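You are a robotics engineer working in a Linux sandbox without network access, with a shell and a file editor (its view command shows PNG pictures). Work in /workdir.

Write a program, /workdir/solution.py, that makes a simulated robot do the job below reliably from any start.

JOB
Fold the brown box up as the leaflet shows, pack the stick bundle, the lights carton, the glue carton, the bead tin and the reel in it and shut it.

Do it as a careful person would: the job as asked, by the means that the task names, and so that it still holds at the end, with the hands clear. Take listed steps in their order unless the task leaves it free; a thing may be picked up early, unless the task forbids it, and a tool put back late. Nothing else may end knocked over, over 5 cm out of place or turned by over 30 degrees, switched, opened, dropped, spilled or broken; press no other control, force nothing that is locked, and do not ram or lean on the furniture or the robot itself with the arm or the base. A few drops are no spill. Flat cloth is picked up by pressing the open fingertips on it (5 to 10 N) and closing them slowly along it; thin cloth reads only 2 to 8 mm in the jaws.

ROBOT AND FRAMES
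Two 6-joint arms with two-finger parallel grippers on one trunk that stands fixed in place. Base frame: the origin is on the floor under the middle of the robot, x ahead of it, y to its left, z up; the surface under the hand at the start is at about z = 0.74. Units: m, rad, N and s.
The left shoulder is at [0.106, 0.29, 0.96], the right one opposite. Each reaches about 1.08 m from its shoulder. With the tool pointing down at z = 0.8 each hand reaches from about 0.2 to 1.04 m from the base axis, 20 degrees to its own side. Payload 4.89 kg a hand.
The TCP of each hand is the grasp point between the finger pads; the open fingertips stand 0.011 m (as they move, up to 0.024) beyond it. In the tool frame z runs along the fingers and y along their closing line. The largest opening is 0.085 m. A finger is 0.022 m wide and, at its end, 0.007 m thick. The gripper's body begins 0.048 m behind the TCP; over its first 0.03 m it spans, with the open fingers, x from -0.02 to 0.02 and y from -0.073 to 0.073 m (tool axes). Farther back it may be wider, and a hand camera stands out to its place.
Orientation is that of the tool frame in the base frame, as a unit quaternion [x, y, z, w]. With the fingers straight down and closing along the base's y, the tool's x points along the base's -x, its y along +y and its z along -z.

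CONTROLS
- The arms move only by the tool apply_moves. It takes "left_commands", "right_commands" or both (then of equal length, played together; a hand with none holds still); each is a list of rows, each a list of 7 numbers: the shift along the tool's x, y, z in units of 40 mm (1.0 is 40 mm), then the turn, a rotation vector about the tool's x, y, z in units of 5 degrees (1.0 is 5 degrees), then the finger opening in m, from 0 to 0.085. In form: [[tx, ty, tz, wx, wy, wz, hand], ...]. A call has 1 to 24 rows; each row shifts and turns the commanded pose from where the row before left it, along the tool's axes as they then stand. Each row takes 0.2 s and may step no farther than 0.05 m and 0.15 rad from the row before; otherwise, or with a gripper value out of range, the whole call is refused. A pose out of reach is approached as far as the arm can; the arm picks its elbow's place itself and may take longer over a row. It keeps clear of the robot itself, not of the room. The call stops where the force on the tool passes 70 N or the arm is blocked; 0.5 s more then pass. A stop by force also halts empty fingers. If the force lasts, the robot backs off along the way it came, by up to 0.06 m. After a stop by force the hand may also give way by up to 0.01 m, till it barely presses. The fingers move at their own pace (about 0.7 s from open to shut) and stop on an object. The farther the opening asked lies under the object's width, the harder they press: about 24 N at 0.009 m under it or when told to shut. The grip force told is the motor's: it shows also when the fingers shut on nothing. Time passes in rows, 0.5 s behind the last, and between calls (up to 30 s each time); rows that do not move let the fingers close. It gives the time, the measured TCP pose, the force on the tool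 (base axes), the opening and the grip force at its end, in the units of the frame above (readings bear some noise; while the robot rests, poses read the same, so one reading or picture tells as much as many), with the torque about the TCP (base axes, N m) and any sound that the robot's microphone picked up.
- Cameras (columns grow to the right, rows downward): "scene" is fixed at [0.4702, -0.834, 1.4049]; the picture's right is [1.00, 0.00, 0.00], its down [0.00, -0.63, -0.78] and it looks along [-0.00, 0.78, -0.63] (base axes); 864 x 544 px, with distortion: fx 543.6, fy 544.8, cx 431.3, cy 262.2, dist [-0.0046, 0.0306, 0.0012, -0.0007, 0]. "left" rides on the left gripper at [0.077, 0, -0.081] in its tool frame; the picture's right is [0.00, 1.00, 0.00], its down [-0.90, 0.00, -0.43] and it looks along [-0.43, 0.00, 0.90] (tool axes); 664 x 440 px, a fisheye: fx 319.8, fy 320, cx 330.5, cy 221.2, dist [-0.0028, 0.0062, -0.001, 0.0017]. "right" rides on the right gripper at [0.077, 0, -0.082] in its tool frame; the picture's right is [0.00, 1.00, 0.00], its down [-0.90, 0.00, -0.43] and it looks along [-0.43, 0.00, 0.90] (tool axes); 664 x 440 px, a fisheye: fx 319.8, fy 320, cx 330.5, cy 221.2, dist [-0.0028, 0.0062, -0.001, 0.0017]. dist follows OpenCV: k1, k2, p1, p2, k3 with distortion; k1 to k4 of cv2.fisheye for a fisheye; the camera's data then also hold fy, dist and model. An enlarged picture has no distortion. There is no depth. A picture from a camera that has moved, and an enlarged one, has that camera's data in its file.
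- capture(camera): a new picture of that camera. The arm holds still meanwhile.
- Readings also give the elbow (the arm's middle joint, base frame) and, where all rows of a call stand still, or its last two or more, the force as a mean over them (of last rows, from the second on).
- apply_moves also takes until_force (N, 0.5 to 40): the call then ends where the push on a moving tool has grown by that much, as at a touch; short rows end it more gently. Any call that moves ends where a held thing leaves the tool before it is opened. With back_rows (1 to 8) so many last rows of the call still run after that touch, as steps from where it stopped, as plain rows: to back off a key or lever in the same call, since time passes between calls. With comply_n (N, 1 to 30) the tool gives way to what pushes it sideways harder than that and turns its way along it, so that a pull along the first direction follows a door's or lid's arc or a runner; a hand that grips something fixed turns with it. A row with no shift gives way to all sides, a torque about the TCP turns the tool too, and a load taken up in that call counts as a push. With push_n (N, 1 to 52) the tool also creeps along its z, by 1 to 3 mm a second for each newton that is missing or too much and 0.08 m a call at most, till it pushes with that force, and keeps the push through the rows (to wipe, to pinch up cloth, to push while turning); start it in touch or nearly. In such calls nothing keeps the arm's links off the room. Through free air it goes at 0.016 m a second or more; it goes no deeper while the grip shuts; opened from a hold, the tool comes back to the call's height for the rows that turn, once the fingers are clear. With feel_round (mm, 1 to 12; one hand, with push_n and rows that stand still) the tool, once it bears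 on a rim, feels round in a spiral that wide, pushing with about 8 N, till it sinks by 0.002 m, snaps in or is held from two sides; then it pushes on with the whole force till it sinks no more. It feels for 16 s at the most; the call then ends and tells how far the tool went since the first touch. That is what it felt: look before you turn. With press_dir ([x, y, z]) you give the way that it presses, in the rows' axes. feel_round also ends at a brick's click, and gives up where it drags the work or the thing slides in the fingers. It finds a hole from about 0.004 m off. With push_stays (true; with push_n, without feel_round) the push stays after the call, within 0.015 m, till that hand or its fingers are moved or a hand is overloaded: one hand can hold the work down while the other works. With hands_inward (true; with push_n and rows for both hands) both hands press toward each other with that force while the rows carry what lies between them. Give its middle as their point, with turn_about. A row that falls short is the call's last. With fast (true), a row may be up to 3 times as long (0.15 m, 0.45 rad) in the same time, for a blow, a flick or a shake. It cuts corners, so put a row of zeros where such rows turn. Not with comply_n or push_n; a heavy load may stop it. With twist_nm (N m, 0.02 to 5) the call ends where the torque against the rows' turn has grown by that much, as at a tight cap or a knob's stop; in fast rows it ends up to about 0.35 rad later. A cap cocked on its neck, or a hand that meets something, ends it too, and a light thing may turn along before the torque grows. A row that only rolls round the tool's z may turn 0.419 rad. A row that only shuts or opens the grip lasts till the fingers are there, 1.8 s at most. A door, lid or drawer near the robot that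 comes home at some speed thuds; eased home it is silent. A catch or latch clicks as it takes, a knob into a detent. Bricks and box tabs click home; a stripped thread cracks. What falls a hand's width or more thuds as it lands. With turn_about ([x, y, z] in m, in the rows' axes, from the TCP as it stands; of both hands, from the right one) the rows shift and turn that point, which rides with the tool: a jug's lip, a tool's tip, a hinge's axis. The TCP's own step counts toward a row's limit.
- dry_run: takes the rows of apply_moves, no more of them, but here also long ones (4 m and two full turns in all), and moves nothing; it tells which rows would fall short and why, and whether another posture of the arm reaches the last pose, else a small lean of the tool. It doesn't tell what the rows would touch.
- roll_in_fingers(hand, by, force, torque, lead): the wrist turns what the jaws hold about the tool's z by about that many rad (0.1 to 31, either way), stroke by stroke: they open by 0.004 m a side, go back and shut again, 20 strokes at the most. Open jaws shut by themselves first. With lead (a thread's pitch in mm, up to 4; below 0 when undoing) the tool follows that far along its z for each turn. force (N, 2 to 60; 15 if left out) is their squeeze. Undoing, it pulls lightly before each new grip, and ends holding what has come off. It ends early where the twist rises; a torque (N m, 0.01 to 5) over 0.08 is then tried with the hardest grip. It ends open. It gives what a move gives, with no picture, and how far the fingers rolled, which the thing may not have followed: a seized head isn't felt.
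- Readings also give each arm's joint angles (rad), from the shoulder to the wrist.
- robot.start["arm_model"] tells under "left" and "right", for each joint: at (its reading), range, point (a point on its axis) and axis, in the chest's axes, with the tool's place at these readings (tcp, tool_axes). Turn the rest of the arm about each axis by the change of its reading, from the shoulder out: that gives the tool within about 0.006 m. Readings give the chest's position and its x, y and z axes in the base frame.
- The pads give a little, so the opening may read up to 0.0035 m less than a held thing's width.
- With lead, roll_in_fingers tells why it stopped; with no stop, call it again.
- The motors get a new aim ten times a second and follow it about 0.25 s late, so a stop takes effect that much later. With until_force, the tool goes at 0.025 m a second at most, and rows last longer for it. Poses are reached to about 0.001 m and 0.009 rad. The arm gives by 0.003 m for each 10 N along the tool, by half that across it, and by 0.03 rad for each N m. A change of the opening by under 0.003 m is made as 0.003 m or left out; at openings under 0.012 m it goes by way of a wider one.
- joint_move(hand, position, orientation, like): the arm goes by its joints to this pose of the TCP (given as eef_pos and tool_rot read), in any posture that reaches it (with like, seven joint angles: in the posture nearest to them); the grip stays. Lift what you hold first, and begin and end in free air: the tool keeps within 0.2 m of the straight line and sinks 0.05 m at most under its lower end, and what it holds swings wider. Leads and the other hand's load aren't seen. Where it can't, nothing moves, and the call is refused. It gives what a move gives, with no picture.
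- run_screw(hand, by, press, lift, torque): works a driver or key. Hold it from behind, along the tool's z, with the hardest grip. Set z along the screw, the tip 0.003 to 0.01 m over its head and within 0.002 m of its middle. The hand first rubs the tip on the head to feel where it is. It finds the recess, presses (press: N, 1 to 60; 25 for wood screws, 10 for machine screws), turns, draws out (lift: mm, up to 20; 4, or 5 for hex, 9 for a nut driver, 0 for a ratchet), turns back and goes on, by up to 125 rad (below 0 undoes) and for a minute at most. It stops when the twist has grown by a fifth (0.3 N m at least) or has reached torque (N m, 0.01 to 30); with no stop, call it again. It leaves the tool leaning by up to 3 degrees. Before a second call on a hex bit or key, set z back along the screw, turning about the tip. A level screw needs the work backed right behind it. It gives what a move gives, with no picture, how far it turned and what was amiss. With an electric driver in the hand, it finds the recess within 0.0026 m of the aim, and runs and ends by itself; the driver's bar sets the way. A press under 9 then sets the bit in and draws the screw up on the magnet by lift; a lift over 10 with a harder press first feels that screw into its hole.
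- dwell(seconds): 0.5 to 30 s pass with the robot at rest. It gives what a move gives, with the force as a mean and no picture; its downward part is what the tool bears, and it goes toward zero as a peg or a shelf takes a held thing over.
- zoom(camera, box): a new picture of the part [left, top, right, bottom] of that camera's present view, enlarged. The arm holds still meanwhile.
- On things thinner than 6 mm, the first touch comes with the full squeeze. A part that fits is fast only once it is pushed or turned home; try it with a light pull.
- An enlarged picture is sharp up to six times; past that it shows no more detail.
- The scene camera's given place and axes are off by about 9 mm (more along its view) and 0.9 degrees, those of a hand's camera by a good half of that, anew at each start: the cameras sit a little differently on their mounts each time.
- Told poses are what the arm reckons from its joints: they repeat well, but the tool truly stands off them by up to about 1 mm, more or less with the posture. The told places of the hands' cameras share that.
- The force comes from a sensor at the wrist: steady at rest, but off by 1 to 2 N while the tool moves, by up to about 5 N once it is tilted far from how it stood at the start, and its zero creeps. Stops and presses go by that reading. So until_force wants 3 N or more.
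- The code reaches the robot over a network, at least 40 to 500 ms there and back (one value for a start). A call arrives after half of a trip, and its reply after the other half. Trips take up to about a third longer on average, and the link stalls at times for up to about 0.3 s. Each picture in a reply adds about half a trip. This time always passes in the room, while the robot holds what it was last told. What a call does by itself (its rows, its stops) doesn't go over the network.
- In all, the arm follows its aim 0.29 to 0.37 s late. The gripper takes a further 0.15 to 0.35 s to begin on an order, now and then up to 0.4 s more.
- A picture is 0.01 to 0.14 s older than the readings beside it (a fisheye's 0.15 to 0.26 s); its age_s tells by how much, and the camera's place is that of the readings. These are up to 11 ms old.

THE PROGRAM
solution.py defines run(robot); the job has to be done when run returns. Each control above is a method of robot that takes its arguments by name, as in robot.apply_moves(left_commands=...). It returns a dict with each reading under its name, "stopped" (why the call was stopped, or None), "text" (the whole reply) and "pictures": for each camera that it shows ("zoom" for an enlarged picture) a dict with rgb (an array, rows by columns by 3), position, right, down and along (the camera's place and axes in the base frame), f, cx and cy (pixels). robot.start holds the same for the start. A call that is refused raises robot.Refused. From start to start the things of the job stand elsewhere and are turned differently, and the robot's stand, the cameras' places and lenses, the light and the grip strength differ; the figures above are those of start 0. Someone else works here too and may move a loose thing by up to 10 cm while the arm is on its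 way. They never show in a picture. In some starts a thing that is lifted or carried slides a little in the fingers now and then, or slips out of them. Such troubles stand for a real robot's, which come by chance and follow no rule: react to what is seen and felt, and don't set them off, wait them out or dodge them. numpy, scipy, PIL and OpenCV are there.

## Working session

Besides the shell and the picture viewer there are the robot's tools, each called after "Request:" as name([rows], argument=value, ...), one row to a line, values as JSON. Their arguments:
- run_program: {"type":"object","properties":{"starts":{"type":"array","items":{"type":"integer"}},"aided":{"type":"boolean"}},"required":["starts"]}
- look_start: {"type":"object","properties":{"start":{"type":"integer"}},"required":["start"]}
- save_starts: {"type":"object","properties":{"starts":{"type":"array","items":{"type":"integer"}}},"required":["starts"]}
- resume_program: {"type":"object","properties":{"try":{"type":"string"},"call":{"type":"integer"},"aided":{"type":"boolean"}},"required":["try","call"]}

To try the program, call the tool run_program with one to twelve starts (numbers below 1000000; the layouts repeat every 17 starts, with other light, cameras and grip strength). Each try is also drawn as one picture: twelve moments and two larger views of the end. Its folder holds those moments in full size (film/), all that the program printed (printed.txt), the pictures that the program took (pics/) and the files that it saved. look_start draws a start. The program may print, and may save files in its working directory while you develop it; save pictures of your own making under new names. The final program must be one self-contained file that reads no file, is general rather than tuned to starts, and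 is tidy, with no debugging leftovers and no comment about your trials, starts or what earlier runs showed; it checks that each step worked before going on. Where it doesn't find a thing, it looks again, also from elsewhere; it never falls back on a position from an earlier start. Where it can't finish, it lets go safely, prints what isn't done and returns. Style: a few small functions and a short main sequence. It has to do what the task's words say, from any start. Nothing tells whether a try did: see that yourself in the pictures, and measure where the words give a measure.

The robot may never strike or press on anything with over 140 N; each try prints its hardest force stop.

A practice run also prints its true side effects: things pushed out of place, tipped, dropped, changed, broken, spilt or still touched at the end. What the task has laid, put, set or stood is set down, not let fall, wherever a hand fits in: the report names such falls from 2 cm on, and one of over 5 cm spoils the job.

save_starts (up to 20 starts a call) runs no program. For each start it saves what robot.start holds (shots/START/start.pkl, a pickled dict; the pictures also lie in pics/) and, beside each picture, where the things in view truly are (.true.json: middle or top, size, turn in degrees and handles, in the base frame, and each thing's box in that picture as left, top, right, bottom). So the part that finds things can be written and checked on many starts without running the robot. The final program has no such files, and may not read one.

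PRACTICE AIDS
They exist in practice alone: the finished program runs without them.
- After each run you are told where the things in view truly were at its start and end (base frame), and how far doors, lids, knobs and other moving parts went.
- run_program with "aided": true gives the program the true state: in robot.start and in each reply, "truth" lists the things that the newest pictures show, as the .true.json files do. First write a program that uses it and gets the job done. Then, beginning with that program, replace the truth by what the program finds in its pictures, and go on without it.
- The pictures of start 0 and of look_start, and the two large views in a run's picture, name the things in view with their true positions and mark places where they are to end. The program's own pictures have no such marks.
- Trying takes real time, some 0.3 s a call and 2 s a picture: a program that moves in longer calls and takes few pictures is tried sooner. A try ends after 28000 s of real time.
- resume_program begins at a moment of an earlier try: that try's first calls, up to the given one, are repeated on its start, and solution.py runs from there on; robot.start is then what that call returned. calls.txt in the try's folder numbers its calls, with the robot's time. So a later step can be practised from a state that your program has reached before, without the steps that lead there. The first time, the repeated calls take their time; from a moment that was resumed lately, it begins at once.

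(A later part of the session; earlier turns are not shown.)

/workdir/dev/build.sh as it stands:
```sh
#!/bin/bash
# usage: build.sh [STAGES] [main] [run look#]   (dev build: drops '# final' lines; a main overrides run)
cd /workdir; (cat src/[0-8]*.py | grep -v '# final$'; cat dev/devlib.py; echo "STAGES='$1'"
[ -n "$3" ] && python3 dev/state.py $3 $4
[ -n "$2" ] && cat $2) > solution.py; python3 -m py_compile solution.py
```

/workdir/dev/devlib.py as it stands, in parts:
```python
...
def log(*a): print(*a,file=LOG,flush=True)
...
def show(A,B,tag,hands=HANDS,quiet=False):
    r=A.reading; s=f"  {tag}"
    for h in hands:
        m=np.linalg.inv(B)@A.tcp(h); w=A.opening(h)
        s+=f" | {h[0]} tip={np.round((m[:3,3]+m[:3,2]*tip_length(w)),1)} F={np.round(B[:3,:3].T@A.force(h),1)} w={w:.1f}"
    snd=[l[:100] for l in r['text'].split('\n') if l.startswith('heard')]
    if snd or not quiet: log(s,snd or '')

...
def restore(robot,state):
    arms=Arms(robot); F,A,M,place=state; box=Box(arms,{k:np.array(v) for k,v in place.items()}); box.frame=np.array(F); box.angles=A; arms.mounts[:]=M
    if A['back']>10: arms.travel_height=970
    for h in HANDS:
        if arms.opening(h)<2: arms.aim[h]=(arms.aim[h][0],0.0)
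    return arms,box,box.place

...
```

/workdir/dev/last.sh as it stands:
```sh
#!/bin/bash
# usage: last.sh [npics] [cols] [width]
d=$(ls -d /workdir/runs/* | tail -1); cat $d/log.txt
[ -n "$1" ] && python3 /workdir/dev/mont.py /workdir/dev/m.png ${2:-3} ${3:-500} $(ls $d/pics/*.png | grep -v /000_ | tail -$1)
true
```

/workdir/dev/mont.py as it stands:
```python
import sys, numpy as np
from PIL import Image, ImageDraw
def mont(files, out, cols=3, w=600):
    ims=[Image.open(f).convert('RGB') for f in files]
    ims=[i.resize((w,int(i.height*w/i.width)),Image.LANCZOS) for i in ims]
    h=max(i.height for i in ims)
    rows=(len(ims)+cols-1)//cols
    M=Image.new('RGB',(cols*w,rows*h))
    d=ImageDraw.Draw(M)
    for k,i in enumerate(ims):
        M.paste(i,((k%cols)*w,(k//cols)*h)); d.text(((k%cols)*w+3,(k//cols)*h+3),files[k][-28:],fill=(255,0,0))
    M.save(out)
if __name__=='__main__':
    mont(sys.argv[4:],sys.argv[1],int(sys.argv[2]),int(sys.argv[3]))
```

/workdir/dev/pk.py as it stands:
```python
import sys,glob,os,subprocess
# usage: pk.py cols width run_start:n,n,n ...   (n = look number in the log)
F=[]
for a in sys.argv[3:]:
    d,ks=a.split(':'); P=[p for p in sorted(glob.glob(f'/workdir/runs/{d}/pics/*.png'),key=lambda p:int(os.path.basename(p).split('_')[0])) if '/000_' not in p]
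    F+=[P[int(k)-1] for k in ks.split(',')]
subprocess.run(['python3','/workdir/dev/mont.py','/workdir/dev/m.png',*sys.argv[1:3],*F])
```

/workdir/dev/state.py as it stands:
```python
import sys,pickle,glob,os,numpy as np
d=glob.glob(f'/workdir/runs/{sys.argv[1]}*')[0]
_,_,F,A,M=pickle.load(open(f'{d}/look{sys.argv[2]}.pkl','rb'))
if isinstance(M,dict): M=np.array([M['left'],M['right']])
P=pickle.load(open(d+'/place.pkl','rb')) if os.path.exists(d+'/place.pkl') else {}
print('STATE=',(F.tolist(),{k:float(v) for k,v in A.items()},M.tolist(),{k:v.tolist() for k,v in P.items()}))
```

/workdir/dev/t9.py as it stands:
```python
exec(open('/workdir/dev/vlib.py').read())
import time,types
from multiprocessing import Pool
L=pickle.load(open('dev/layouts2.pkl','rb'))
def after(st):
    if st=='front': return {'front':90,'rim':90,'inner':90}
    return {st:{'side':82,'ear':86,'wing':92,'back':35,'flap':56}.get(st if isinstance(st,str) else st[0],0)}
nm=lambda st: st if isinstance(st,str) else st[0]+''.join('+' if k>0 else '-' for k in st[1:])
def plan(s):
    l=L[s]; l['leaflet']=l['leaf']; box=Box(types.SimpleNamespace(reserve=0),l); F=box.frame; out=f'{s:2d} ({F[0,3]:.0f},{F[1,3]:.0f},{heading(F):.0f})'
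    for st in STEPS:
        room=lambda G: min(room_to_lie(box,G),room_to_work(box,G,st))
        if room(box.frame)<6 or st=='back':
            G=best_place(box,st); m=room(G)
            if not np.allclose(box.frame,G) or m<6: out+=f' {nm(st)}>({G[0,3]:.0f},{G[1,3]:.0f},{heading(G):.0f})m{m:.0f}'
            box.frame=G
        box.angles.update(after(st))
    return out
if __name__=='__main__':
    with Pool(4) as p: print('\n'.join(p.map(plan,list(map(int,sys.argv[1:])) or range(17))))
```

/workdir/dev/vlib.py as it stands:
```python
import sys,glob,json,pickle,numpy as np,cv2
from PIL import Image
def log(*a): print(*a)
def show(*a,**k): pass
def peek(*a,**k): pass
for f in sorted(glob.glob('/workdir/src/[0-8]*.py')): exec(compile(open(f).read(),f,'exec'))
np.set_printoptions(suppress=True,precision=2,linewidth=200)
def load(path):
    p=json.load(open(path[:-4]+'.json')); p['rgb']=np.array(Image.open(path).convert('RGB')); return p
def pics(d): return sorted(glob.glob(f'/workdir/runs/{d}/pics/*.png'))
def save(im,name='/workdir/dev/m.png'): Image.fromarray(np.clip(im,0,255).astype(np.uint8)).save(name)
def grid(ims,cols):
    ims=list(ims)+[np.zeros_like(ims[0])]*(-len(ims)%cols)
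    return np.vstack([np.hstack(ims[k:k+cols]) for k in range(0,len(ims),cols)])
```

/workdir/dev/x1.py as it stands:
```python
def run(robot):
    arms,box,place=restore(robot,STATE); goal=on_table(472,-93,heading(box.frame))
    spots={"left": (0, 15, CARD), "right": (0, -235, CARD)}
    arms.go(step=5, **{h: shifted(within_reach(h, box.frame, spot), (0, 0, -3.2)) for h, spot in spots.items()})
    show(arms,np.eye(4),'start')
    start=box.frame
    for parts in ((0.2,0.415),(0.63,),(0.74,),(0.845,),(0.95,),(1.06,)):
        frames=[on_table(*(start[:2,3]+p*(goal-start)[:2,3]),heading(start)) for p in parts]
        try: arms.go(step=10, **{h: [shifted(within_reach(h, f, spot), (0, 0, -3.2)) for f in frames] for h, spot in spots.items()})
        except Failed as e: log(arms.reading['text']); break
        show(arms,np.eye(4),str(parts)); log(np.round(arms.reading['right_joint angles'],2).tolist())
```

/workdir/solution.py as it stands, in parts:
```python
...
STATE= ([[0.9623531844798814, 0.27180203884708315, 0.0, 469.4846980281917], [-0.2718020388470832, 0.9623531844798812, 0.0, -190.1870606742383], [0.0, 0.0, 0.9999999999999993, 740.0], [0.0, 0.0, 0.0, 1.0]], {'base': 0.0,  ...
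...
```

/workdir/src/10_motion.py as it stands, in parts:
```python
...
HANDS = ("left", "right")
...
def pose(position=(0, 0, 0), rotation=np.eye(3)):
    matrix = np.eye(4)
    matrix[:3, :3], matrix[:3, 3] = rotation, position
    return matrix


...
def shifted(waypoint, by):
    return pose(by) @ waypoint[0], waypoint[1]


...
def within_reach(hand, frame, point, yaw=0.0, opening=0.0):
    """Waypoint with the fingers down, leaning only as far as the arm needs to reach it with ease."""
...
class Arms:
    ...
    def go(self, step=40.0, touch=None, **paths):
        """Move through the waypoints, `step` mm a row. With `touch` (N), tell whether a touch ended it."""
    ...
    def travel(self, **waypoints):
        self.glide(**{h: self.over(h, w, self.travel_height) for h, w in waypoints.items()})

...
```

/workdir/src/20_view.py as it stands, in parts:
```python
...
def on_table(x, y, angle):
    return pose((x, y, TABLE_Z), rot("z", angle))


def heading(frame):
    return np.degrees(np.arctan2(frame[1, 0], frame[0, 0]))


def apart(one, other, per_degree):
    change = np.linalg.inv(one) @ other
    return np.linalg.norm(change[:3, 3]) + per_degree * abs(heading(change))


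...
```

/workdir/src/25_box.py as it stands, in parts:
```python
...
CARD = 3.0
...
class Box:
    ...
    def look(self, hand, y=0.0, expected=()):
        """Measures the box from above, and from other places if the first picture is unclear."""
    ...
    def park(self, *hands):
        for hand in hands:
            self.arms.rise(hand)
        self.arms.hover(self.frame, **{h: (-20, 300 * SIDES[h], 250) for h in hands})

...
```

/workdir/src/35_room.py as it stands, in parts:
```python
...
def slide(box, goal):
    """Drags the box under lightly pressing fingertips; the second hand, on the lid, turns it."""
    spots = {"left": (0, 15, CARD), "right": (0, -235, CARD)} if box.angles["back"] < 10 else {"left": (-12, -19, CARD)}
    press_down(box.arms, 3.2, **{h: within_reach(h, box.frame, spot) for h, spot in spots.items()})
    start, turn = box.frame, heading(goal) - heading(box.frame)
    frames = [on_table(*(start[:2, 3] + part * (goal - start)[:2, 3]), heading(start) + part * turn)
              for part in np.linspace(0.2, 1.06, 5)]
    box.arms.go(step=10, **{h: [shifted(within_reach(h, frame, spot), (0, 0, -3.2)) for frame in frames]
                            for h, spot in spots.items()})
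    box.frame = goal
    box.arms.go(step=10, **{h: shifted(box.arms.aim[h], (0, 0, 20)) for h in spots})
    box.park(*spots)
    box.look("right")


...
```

Request:
resume_program(try="052_start1", call=120, aided=true)

```text
start 1: the program ran to its end; ended at 346 s after 7 calls; force stops 0; side effects: kit box is still touched; kit box lid is still touched; picture: runs/053_start1/film.png
truly, at the start (base frame, m): brown box middle [0.407, -0.21, 0.741], turned 165.0 degrees; stick bundle middle [0.338, 0.198, 0.754], turned 120.0 degrees; brown box inside top [0.407, -0.212, 0.743], turned 165.0 degrees; lights carton middle [0.401, 0.234, 0.754], turned 120.0 degrees; glue carton middle [0.458, 0.267, 0.753], turned 120.0 degrees; bead tin middle [0.537, 0.264, 0.753], turned 120.0 degrees; reel middle [0.495, 0.337, 0.754], turned 120.0 degrees; brown box leaflet middle [0.726, -0.197, 0.873], turned -94.0 degrees; brown box left front ear middle [0.539, -0.129, 0.741], turned to -0.0 degrees (shut 90.0, open 0.0); brown box left side middle [0.511, -0.238, 0.741], turned to -0.0 degrees (shut 90.0, open 0.0); brown box front wall middle [0.436, -0.102, 0.741], turned to -0.0 degrees (shut 90.0, open 0.0); brown box wall top middle [0.443, -0.074, 0.741], turned to -0.0 degrees (shut 90.0, open 0.0); brown box inner wall middle [0.451, -0.046, 0.741], turned to -0.0 degrees (shut 90.0, open 0.0); brown box left back ear middle [0.481, -0.346, 0.741], turned to 0.0 degrees (shut 90.0, open 0.0); brown box right front ear middle [0.333, -0.074, 0.741], turned to -0.0 degrees (shut 90.0, open 0.0); brown box back wall middle [0.378, -0.319, 0.741], turned to -0.0 degrees (shut 90.0, open 0.0)
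truly, at the end (base frame, m): brown box middle [0.425, -0.143, 0.741], turned 166.0 degrees; stick bundle middle [0.338, 0.198, 0.754], turned 120.0 degrees; brown box inside top [0.425, -0.144, 0.743], turned 166.0 degrees; lights carton middle [0.401, 0.234, 0.754], turned 120.0 degrees; glue carton middle [0.458, 0.267, 0.753], turned 120.0 degrees; bead tin middle [0.537, 0.264, 0.753], turned 120.0 degrees; reel middle [0.495, 0.337, 0.754], turned 120.0 degrees; brown box front wall middle [0.453, -0.034, 0.742], turned to 0.0 degrees (shut 90.0, open 0.0); brown box lid middle [0.371, -0.355, 0.741], turned to 0.0 degrees (shut 90.0, open 0.0); brown box left front ear middle [0.536, -0.055, 0.767], turned to -0.7 degrees (shut 90.0, open 0.0); brown box back wall middle [0.398, -0.252, 0.741], turned to -0.0 degrees (shut 90.0, open 0.0); brown box wall top middle [0.46, -0.006, 0.742], turned to -0.0 degrees (shut 90.0, open 0.0); brown box left back ear middle [0.481, -0.272, 0.767], turned to -0.7 degrees (shut 90.0, open 0.0); brown box right front ear middle [0.391, -0.046, 0.771], turned to 86.2 degrees (shut 90.0, open 0.0); brown box left lid wing middle [0.464, -0.382, 0.742], turned to 0.3 degrees (shut 90.0, open 0.0); brown box left side middle [0.508, -0.164, 0.767], turned to 81.3 degrees (shut 90.0, open 0.0)
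truly, parts that move: brown box left front ear turns from 90 (shut) to 0 (open) degrees: -0 at the start, -14.1 to -0 on the way, -0.7 at the end; brown box left side turns from 90 (shut) to 0 (open) degrees: -0 at the start, -0 to 141.4 on the way, 81.3 at the end; brown box front wall turns from 90 (shut) to 0 (open) degrees: -0 at the start, -0 to 0.1 on the way, 0 at the end; brown box wall top turns from 90 (shut) to 0 (open) degrees: -0 at the start, -0 to -0 on the way, -0 at the end; brown box inner wall turns from 90 (shut) to 0 (open) degrees: -0 at the start, -0 to -0 on the way, -0 at the end; brown box left back ear turns from 90 (shut) to 0 (open) degrees: 0 at the start, -14.1 to 0 on the way, -0.7 at the end; brown box right front ear turns from 90 (shut) to 0 (open) degrees: -0 at the start, -13.2 to 145 on the way, 86.2 at the end; brown box back wall turns from 90 (shut) to 0 (open) degrees: -0 at the start, -0 to 0.2 on the way, -0 at the end
```

```bash
cd /workdir && dev/last.sh
```

```text
  start | l tip=[ 473.4 -176.5  742.5] F=[-2.4 -0.7  6.7] w=0.0 | r tip=[ 405.5 -416.6  742.4] F=[-3.  -0.2  8.3] w=0.0 
  (0.2, 0.415) | l tip=[ 475.6 -136.7  742.5] F=[ 0.7 -3.2  7.1] w=0.0 | r tip=[ 406.9 -376.4  742.5] F=[-1.  -3.5  9. ] w=0.0 
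[-0.27, 0.21, 0.0, 2.58, 2.79, 1.57, -0.0]
  (0.63,) | l tip=[ 476.2 -115.6  742.4] F=[-0.5 -2.7  6.6] w=0.0 | r tip=[ 407.4 -355.6  742.4] F=[-1.  -4.5 10.2] w=0.0 
[-0.21, 0.21, 0.0, 2.57, 2.78, 1.57, 0.06]
  (0.74,) | l tip=[ 476.3 -105.6  742.2] F=[ 0.3 -3.7  7. ] w=0.0 | r tip=[ 407.6 -345.3  742.5] F=[-1.3 -3.3 10.9] w=0.0 
[-0.18, 0.22, 0.0, 2.57, 2.78, 1.57, 0.09]
  (0.845,) | l tip=[476.6 -94.8 742.5] F=[-0.3 -3.4  7.3] w=0.0 | r tip=[ 407.5 -335.   742.5] F=[-0.7 -3.   7.3] w=0.0 
[-0.14, 0.22, 0.0, 2.56, 2.78, 1.57, 0.12]
  (0.95,) | l tip=[477.  -85.1 742.4] F=[ 0.1 -2.9  7.7] w=0.0 | r tip=[ 407.7 -324.3  742.3] F=[-0.4 -3.3  9.8] w=0.0 
[-0.11, 0.22, 0.0, 2.55, 2.78, 1.57, 0.15]
  (1.06,) | l tip=[476.8 -74.4 742.4] F=[ 0.3 -4.7  8.4] w=0.0 | r tip=[ 407.7 -313.8  742.6] F=[-0.6 -1.8  7.8] w=0.0 
[-0.08, 0.23, 0.0, 2.54, 2.77, 1.57, 0.18]
```

```bash
cd /workdir && sed -i "s#^d=glob.*#d=sorted(glob.glob(f'/workdir/runs/{sys.argv[1]}*'),key=len)[0]#" dev/state.py; dev/build.sh "" dev/x1.py 052_start1 19
```

```text
(no output)
```

Request:
resume_program(try="052_start1", call=120, aided=true)

```text
start 1: the program ran to its end; ended at 345 s after 7 calls; force stops 0; side effects: kit box is still touched; kit box lid is still touched; picture: runs/054_start1/film.png
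truly, at the start (base frame, m): brown box middle [0.407, -0.21, 0.741], turned 165.0 degrees; stick bundle middle [0.338, 0.198, 0.754], turned 120.0 degrees; brown box inside top [0.407, -0.212, 0.743], turned 165.0 degrees; lights carton middle [0.401, 0.234, 0.754], turned 120.0 degrees; glue carton middle [0.458, 0.267, 0.753], turned 120.0 degrees; bead tin middle [0.537, 0.264, 0.753], turned 120.0 degrees; reel middle [0.495, 0.337, 0.754], turned 120.0 degrees; brown box leaflet middle [0.726, -0.197, 0.873], turned -94.0 degrees; brown box left front ear middle [0.539, -0.129, 0.741], turned to -0.0 degrees (shut 90.0, open 0.0); brown box left side middle [0.511, -0.238, 0.741], turned to -0.0 degrees (shut 90.0, open 0.0); brown box front wall middle [0.436, -0.102, 0.741], turned to -0.0 degrees (shut 90.0, open 0.0); brown box wall top middle [0.443, -0.074, 0.741], turned to -0.0 degrees (shut 90.0, open 0.0); brown box inner wall middle [0.451, -0.046, 0.741], turned to -0.0 degrees (shut 90.0, open 0.0); brown box left back ear middle [0.481, -0.346, 0.741], turned to 0.0 degrees (shut 90.0, open 0.0); brown box right front ear middle [0.333, -0.074, 0.741], turned to -0.0 degrees (shut 90.0, open 0.0); brown box back wall middle [0.378, -0.319, 0.741], turned to -0.0 degrees (shut 90.0, open 0.0)
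truly, at the end (base frame, m): brown box middle [0.456, -0.141, 0.741], turned 165.0 degrees; stick bundle middle [0.338, 0.198, 0.754], turned 120.0 degrees; brown box inside top [0.456, -0.143, 0.743], turned 165.0 degrees; lights carton middle [0.401, 0.234, 0.754], turned 120.0 degrees; glue carton middle [0.458, 0.267, 0.753], turned 120.0 degrees; bead tin middle [0.537, 0.264, 0.753], turned 120.0 degrees; reel middle [0.495, 0.337, 0.754], turned 120.0 degrees; brown box front wall middle [0.485, -0.032, 0.742], turned to 0.0 degrees (shut 90.0, open 0.0); brown box lid middle [0.401, -0.353, 0.741], turned to 0.0 degrees (shut 90.0, open 0.0); brown box right front ear middle [0.423, -0.044, 0.771], turned to 86.1 degrees (shut 90.0, open 0.0); brown box back wall middle [0.428, -0.25, 0.741], turned to -0.0 degrees (shut 90.0, open 0.0); brown box wall top middle [0.492, -0.004, 0.742], turned to -0.0 degrees (shut 90.0, open 0.0); brown box left front ear middle [0.568, -0.054, 0.767], turned to -0.7 degrees (shut 90.0, open 0.0); brown box inner wall middle [0.499, 0.023, 0.742], turned to -0.0 degrees (shut 90.0, open 0.0); brown box left back ear middle [0.511, -0.271, 0.767], turned to -0.7 degrees (shut 90.0, open 0.0); brown box left lid wing middle [0.494, -0.381, 0.742], turned to 0.6 degrees (shut 90.0, open 0.0)
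truly, parts that move: brown box left front ear turns from 90 (shut) to 0 (open) degrees: -0 at the start, -0.7 to -0 on the way, -0.7 at the end; brown box left side turns from 90 (shut) to 0 (open) degrees: -0 at the start, -0 to 81.3 on the way, 81.3 at the end; brown box front wall turns from 90 (shut) to 0 (open) degrees: -0 at the start, -0 to -0 on the way, 0 at the end; brown box wall top turns from 90 (shut) to 0 (open) degrees: -0 at the start, -0 to -0 on the way, -0 at the end; brown box inner wall turns from 90 (shut) to 0 (open) degrees: -0 at the start, -0 to -0 on the way, -0 at the end; brown box left back ear turns from 90 (shut) to 0 (open) degrees: 0 at the start, -0.7 to 0 on the way, -0.7 at the end; brown box right front ear turns from 90 (shut) to 0 (open) degrees: -0 at the start, -0 to 86.5 on the way, 86.1 at the end; brown box back wall turns from 90 (shut) to 0 (open) degrees: -0 at the start, -0 to 0.1 on the way, -0 at the end
```

```bash
cd /workdir && dev/last.sh
```

```text
  start | l tip=[ 413.4 -196.7  742.5] F=[-0.6  1.4  6.8] w=0.0 | r tip=[ 349.6 -438.   743.7] F=[-3.   1.3 13.7] w=0.0 
  (0.2, 0.415) | l tip=[ 439.6 -148.4  742.5] F=[-1.4 -2.5  7.5] w=0.0 | r tip=[ 375.8 -390.   742.8] F=[-3.4 -3.2  9.8] w=0.0 
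[-0.32, 0.15, 0.0, 2.64, 2.75, 1.59, -0.07]
  (0.63,) | l tip=[ 453.4 -122.8  742.5] F=[-1.4 -2.2  6.5] w=0.0 | r tip=[ 388.6 -364.7  742.4] F=[-2.8 -3.2 10. ] w=0.0 
[-0.24, 0.18, 0.0, 2.62, 2.8, 1.57, 0.01]
  (0.74,) | l tip=[ 459.1 -110.2  742.4] F=[-1.9 -3.5  8.2] w=0.0 | r tip=[ 394.5 -351.5  742.5] F=[-3.2 -3.1 10.9] w=0.0 
[-0.2, 0.19, 0.0, 2.6, 2.79, 1.57, 0.06]
  (0.845,) | l tip=[465.9 -98.  742.6] F=[-1.4 -2.5  6.8] w=0.0 | r tip=[ 401.5 -339.6  742.5] F=[-3.6 -2.9 11.4] w=0.0 
[-0.16, 0.21, 0.0, 2.57, 2.78, 1.57, 0.1]
  (0.95,) | l tip=[472.9 -85.5 742.5] F=[-1.9 -3.5  7.9] w=0.0 | r tip=[ 408.1 -326.9  742.3] F=[-3.4 -3.5 11.3] w=0.0 
[-0.12, 0.22, 0.0, 2.55, 2.77, 1.57, 0.14]
  (1.06,) | l tip=[479.7 -72.4 742.4] F=[-1.4 -3.5  8.7] w=0.0 | r tip=[ 415.2 -313.9  742.4] F=[-2.4 -1.8  8.7] w=0.0 
[-0.08, 0.24, 0.0, 2.52, 2.76, 1.57, 0.18]
```

```bash
cd /workdir && cat > dev/x1.py <<'EOF'
def run(robot):
    arms,box,place=restore(robot,STATE); goal=on_table(472,-93,heading(box.frame))
    spots={"left": (0, 15, CARD), "right": (0, -235, CARD)}
    start=box.frame
    for step,touch in ((10,8),(10,None),(7,None)):
        arms.go(step=5, **{h: shifted(within_reach(h, box.frame, spot), (0, 0, -3.2)) for h, spot in spots.items()})
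        show(arms,np.eye(4),f'start {step} {touch}'); t=arms.reading['time_s']
        frames=[on_table(*(start[:2,3]+p*(goal-start)[:2,3]),heading(start)) for p in np.linspace(0.2,1.06,5)]
        try: log(arms.go(step=step,touch=touch, **{h: [shifted(within_reach(h, f, spot), (0, 0, -3.2)) for f in frames] for h, spot in spots.items()}))
        except Failed as e: log(arms.reading['text'][:700])
        show(arms,np.eye(4),str(arms.reading['time_s']-t))
        arms.go(step=10, **{h: shifted(arms.aim[h], (0, 0, 20)) for h in spots}); box.park(*HANDS); box.frame=goal; box.look('right'); box.park('right')
        goal=pose((472-407,-93+210,0))@box.frame if step==10 and not touch else goal
        arms.travel(**{h: shifted(within_reach(h, box.frame, spot), (0, 0, 60)) for h, spot in spots.items()})
        back=box.frame
        arms.go(step=5, **{h: shifted(within_reach(h, box.frame, spot), (0, 0, -3.2)) for h, spot in spots.items()})
        arms.go(step=5, **{h: shifted(within_reach(h, start, spot), (0, 0, -3.2)) for h, spot in spots.items()})
        arms.go(step=10, **{h: shifted(arms.aim[h], (0, 0, 20)) for h in spots}); box.park(*HANDS); box.frame=start; box.look('right'); box.park('right')
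        start=box.frame; goal=pose((65,117,0))@start
        arms.travel(**{h: shifted(within_reach(h, box.frame, spot), (0, 0, 60)) for h, spot in spots.items()})
EOF
dev/build.sh "" dev/x1.py 052_start1 19
```

```text
(no output)
```

Request:
resume_program(try="052_start1", call=120, aided=true)

```text
start 1: the program ran to its end; ended at 530 s after 72 calls; force stops 0; side effects: none; picture: runs/055_start1/film.png
truly, at the start (base frame, m): brown box middle [0.407, -0.21, 0.741], turned 165.0 degrees; stick bundle middle [0.338, 0.198, 0.754], turned 120.0 degrees; brown box inside top [0.407, -0.212, 0.743], turned 165.0 degrees; lights carton middle [0.401, 0.234, 0.754], turned 120.0 degrees; glue carton middle [0.458, 0.267, 0.753], turned 120.0 degrees; bead tin middle [0.537, 0.264, 0.753], turned 120.0 degrees; reel middle [0.495, 0.337, 0.754], turned 120.0 degrees; brown box leaflet middle [0.726, -0.197, 0.873], turned -94.0 degrees; brown box left front ear middle [0.539, -0.129, 0.741], turned to -0.0 degrees (shut 90.0, open 0.0); brown box left side middle [0.511, -0.238, 0.741], turned to -0.0 degrees (shut 90.0, open 0.0); brown box front wall middle [0.436, -0.102, 0.741], turned to -0.0 degrees (shut 90.0, open 0.0); brown box wall top middle [0.443, -0.074, 0.741], turned to -0.0 degrees (shut 90.0, open 0.0); brown box inner wall middle [0.451, -0.046, 0.741], turned to -0.0 degrees (shut 90.0, open 0.0); brown box left back ear middle [0.481, -0.346, 0.741], turned to 0.0 degrees (shut 90.0, open 0.0); brown box right front ear middle [0.333, -0.074, 0.741], turned to -0.0 degrees (shut 90.0, open 0.0); brown box back wall middle [0.378, -0.319, 0.741], turned to -0.0 degrees (shut 90.0, open 0.0)
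truly, at the end (base frame, m): brown box middle [0.451, -0.177, 0.742], turned 164.0 degrees; stick bundle middle [0.338, 0.198, 0.754], turned 120.0 degrees; brown box inside top [0.451, -0.178, 0.743], turned 164.0 degrees; lights carton middle [0.401, 0.234, 0.754], turned 120.0 degrees; glue carton middle [0.458, 0.267, 0.753], turned 120.0 degrees; bead tin middle [0.537, 0.264, 0.753], turned 120.0 degrees; reel middle [0.495, 0.337, 0.754], turned 120.0 degrees; brown box lid middle [0.39, -0.387, 0.741], turned to 0.0 degrees (shut 90.0, open 0.0); brown box right front ear middle [0.42, -0.079, 0.771], turned to 86.0 degrees (shut 90.0, open 0.0); brown box right side middle [0.369, -0.153, 0.767], turned to 80.5 degrees (shut 90.0, open 0.0); brown box left side middle [0.533, -0.201, 0.767], turned to 81.3 degrees (shut 90.0, open 0.0); brown box lid flap middle [0.361, -0.486, 0.742], turned to 0.4 degrees (shut 90.0, open 0.0); brown box left lid wing middle [0.482, -0.418, 0.742], turned to 0.6 degrees (shut 90.0, open 0.0); brown box front wall middle [0.482, -0.069, 0.742], turned to 0.0 degrees (shut 90.0, open 0.0); brown box right lid wing middle [0.296, -0.363, 0.742], turned to 0.7 degrees (shut 90.0, open 0.0); brown box left front ear middle [0.565, -0.093, 0.767], turned to -0.7 degrees (shut 90.0, open 0.0)
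truly, parts that move: brown box left front ear turns from 90 (shut) to 0 (open) degrees: -0 at the start, -0.7 to -0 on the way, -0.7 at the end; brown box left side turns from 90 (shut) to 0 (open) degrees: -0 at the start, -0 to 81.3 on the way, 81.3 at the end; brown box front wall turns from 90 (shut) to 0 (open) degrees: -0 at the start, -0 to -0 on the way, 0 at the end; brown box wall top turns from 90 (shut) to 0 (open) degrees: -0 at the start, -0 to -0 on the way, 0 at the end; brown box inner wall turns from 90 (shut) to 0 (open) degrees: -0 at the start, -0 to -0 on the way, -0 at the end; brown box left back ear turns from 90 (shut) to 0 (open) degrees: 0 at the start, -0.7 to 0 on the way, -0.7 at the end; brown box right front ear turns from 90 (shut) to 0 (open) degrees: -0 at the start, -0 to 86.5 on the way, 86 at the end; brown box back wall turns from 90 (shut) to 0 (open) degrees: -0 at the start, -0 to 0.1 on the way, -0 at the end
```

```bash
cd /workdir && dev/last.sh | cut -c1-330
```

```text
  start 10 8 | l tip=[ 413.4 -196.7  742.5] F=[-0.6  1.4  6.8] w=0.0 | r tip=[ 349.6 -438.   743.7] F=[-3.   1.3 13.7] w=0.0 
STOP stopped in row 2 (left hand): the force on the tool changed by as much as was asked; the commanded pose now lies on the row's line, as far along as th
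True
  1.3999999999999773 | l tip=[ 415.2 -195.4  742.5] F=[0.2 2.4 4.8] w=0.0 | r tip=[ 351.  -436.6  744.1] F=[-0.3  1.6  3.6] w=0.0 
  look#1r n=240 412,-210,-14.8 err -0.3,0.4,-0.1 
  look#2r n=235 411,-210,-14.8 err -0.1,0.7,0.0 
  start 10 None | l tip=[ 415.2 -195.8  742.4] F=[0.4 0.7 5.1] w=0.0 | r tip=[ 350.6 -437.9  743.5] F=[-2.6 -0.5 13.3] w=0.0 
False
  4.0 | l tip=[484.6 -72.6 742.5] F=[-0.2 -1.6  3.4] w=0.0 | r tip=[ 419.2 -314.3  742.4] F=[-3.6 -3.6 12.1] w=0.0 
  look#3r n=234 458,-141,-15.0 err -0.2,0.7,-0.0 
  look#4r n=229 430,-194,-15.6 err -0.1,0.7,-0.0 
  start 7 None | l tip=[ 434.2 -179.   742.4] F=[0.1 1.7 7. ] w=0.0 | r tip=[ 367.3 -420.6  743.2] F=[-2.6  0.7 10. ] w=0.0 
False
  5.800000000000011 | l tip=[502.  -56.5 742.4] F=[-1.5 -3.   9.6] w=0.0 | r tip=[ 434.  -296.4  742.5] F=[-2.6 -3.4  8.1] w=0.0 
  look#5r n=235 479,-121,-15.8 err 0.1,0.6,0.1 
  look#6r n=238 451,-176,-16.3 err -0.1,0.8,-0.0 
```

```bash
cd /workdir && python3 - <<'EOF'
p='/workdir/src/35_room.py'; s=open(p).read()
old=s[s.index("    frames = [on_table(*(start[:2, 3]"):s.index("    box.frame = goal\n")]
new='''    for part in np.linspace(0, 1.06, 2 + int(apart(start, goal, 4) / 30))[1:]:
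        frame = on_table(*(start[:2, 3] + part * (goal - start)[:2, 3]), heading(start) + part * turn)
        box.arms.go(step=8, **{h: shifted(within_reach(h, frame, spot), (0, 0, -3.2)) for h, spot in spots.items()})
'''
s=s.replace(old,new); open(p,'w').write(s)
EOF
grep -h "look#\|mount" runs/052_start8/log.txt | cut -c1-60 | awk '{print $1,$2,$3,$5}' | paste -sd' ' | fold -w 220; grep -h mount runs/052*/log.txt runs/051*/log.txt
```

```text
look#5r n=127 421,-92,-5.5 11.6,7.8,0.4 look#6r n=127 444,-101,-6.4 11.7,7.7,0.6 look#14r n=161 431,-107,-6.8 -1.2,-0.2,0.2 mount [ -2.9 -4.4 look#15r n=244 431,-107,-6.9 -1.1,0.2,-0.0 look#16r n=236 431,-107,-6.9 -1.1,0
.1,-0.1 look#17r n=233 432,-107,-7.0 -0.6,-0.1,0.0 look#18r n=284 432,-108,-6.4 -3.2,0.2,0.3 look#19l n=185 433,-108,-6.6 -1.0,-0.5,-0.1 look#20l n=193 434,-108,-6.5 -1.1,-1.0,0.0 look#21r n=248 458,-106,-6.6 -1.0,-0.2,-
0.1 look#22r n=205 458,-106,-6.6 -0.9,0.0,-0.1 look#23r n=210 459,-106,-6.8 -1.0,0.0,-0.1 look#24r n=211 459,-106,-6.7 -0.8,-0.0,-0.1 look#25r n=222 460,-106,-6.8 -0.9,0.2,0.0 look#26l n=188 459,-107,-6.8 -1.6,-1.0,-0.1 
look#27l n=188 460,-107,-6.7 -0.8,-0.9,0.0 look#28l n=188 460,-107,-6.6 -1.1,-0.7,0.1 look#29l n=189 461,-109,-6.7 -0.5,-1.9,0.0 look#30l n=250 464,-107,-6.3 -0.7,0.8,0.0 look#31r n=256 488,-104,-6.7 -1.5,1.9,0.0 look#32
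r n=193 488,-106,-6.7 -1.0,0.1,-0.0 look#33r n=198 489,-107,-6.7 -0.7,-0.3,0.0 look#34r n=180 486,-106,-5.9 -3.8,0.3,0.7 look#35r n=178 486,-107,-5.9 -4.5,0.3,0.7 look#36r n=231 489,-105,-6.7 -1.4,1.8,-0.3 look#37r n=232
 502,-108,-7.6 -0.5,1.7,-0.3 look#38r n=157 501,-111,-7.3 -1.3,-0.4,-0.2 look#39r n=179 500,-112,-6.7 -1.9,-0.7,0.0 look#40r n=247 501,-109,-7.1 -0.8,1.7,-0.3 look#41r n=184 501,-112,-6.8 -1.3,-0.8,-0.1 look#42r n=186 50
2,-111,-6.8 -0.9,0.1,0.0 look#43r n=261 502,-109,-7.0 -0.9,2.0,-0.3 look#49r n=221 502,-109,-6.9 -1.4,2.4,-0.2 look#55r n=242 502,-109,-6.9 -1.3,2.2,-0.2 look#61r n=259 502,-110,-6.9 -1.4,1.3,-0.2 look#67r n=249 502,-109
,-6.9 -1.0,2.4,-0.2 look#73r n=258 502,-109,-7.0 -0.9,2.3,-0.2 look#74l n=266 502,-110,-6.9 -0.9,1.1,-0.1 look#75r n=251 502,-110,-6.9 -0.7,1.4,-0.2 look#76r n=185 503,-106,-6.9 -0.8,1.9,0.0
mount [ 3.5 -1.6 -4.6 -0.4 -0.1  0.   0.3  4.3  0.7 -0.  -0.1 -0.2]
mount [-5.8 -2.6  2.9  0.4  0.3 -0.3 -0.9  0.4 15.8  0.3 -0.2 -0.3]
mount [ 5.2 -1.7  2.6 -0.2  0.1 -0.3 -3.2 -5.4  5.8 -0.3 -0.1  0.4]
mount [-0.1 -0.3  1.2  0.1  0.3  0.1  6.2 -4.4  6.3  0.4  0.  -0. ]
mount [  2.9   3.8 -10.    0.    0.3   0.1  -1.5  -0.3  -0.3  -0.5   0.3  -0.1]
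mount [ 2.4  1.8 -6.5 -0.   0.9 -0.1 -2.   3.2 -0.  -0.5  0.4  0.6]
mount [ -2.9   5.1  -4.4   0.    0.1  -0.2  -1.5  -9.2 -11.2  -0.2  -0.2   0.6]
mount [-0.1 -4.1 -4.   0.3 -0.1 -0.3 -0.   4.2  0.8  0.1  0.3  0.3]
mount [-1.2  0.1 -1.2 -0.2 -0.1 -0.  -2.4 -1.3 -7.1 -0.1  0.4 -0. ]
mount [-6.  -3.3  2.9  0.3  0.3 -0.3 -0.4  0.4 15.7  0.3 -0.3 -0.3]
mount [ 6.3 -3.6 -9.7 -0.1 -0.7 -0.7  5.2 -0.3  1.7  0.2 -0.6  0.1]
mount [ 5.7 -5.5 -8.9 -0.3  0.2  0.4  0.2 -4.1  7.7 -0.1  0.4 -0.4]
mount [ 4.9  2.3  3.3 -0.1  0.3 -0.1  0.2 -4.2  4.5 -0.4  0.1  0.1]
mount [ 1.6 -1.7 -1.5 -0.8  0.4 -0.  -0.6  7.3 12.3  0.8  0.4  0.5]
mount [-2.4  0.4  4.1 -0.7  0.5 -0.1  3.8 -5.4 -2.4 -0.2  0.1 -0.3]
mount [ 0.4  7.9  2.   0.5  0.4  0.1 -0.1  1.  -2.8 -0.2 -0.  -0.2]
mount [ 5.4 -1.1 -3.9 -0.2  0.1  0.2  4.7 -0.5 -5.5 -0.2  0.5  0.2]
mount [ 2.1  1.1  9.1 -0.   0.2  0.   0.4 -2.7 -0.3 -0.2  0.2 -0.1]
mount [  3.8   3.3 -15.7  -0.5   0.   -0.    4.   -3.2   1.9   0.2   0.2  -0.4]
mount [ 2.6 -1.1 -7.5 -0.1  0.3 -0.2 -1.2  0.2  2.1 -0.2  0.2 -0. ]
```

```bash
cd /workdir
dev/build.sh && echo built
```

```text
built
```

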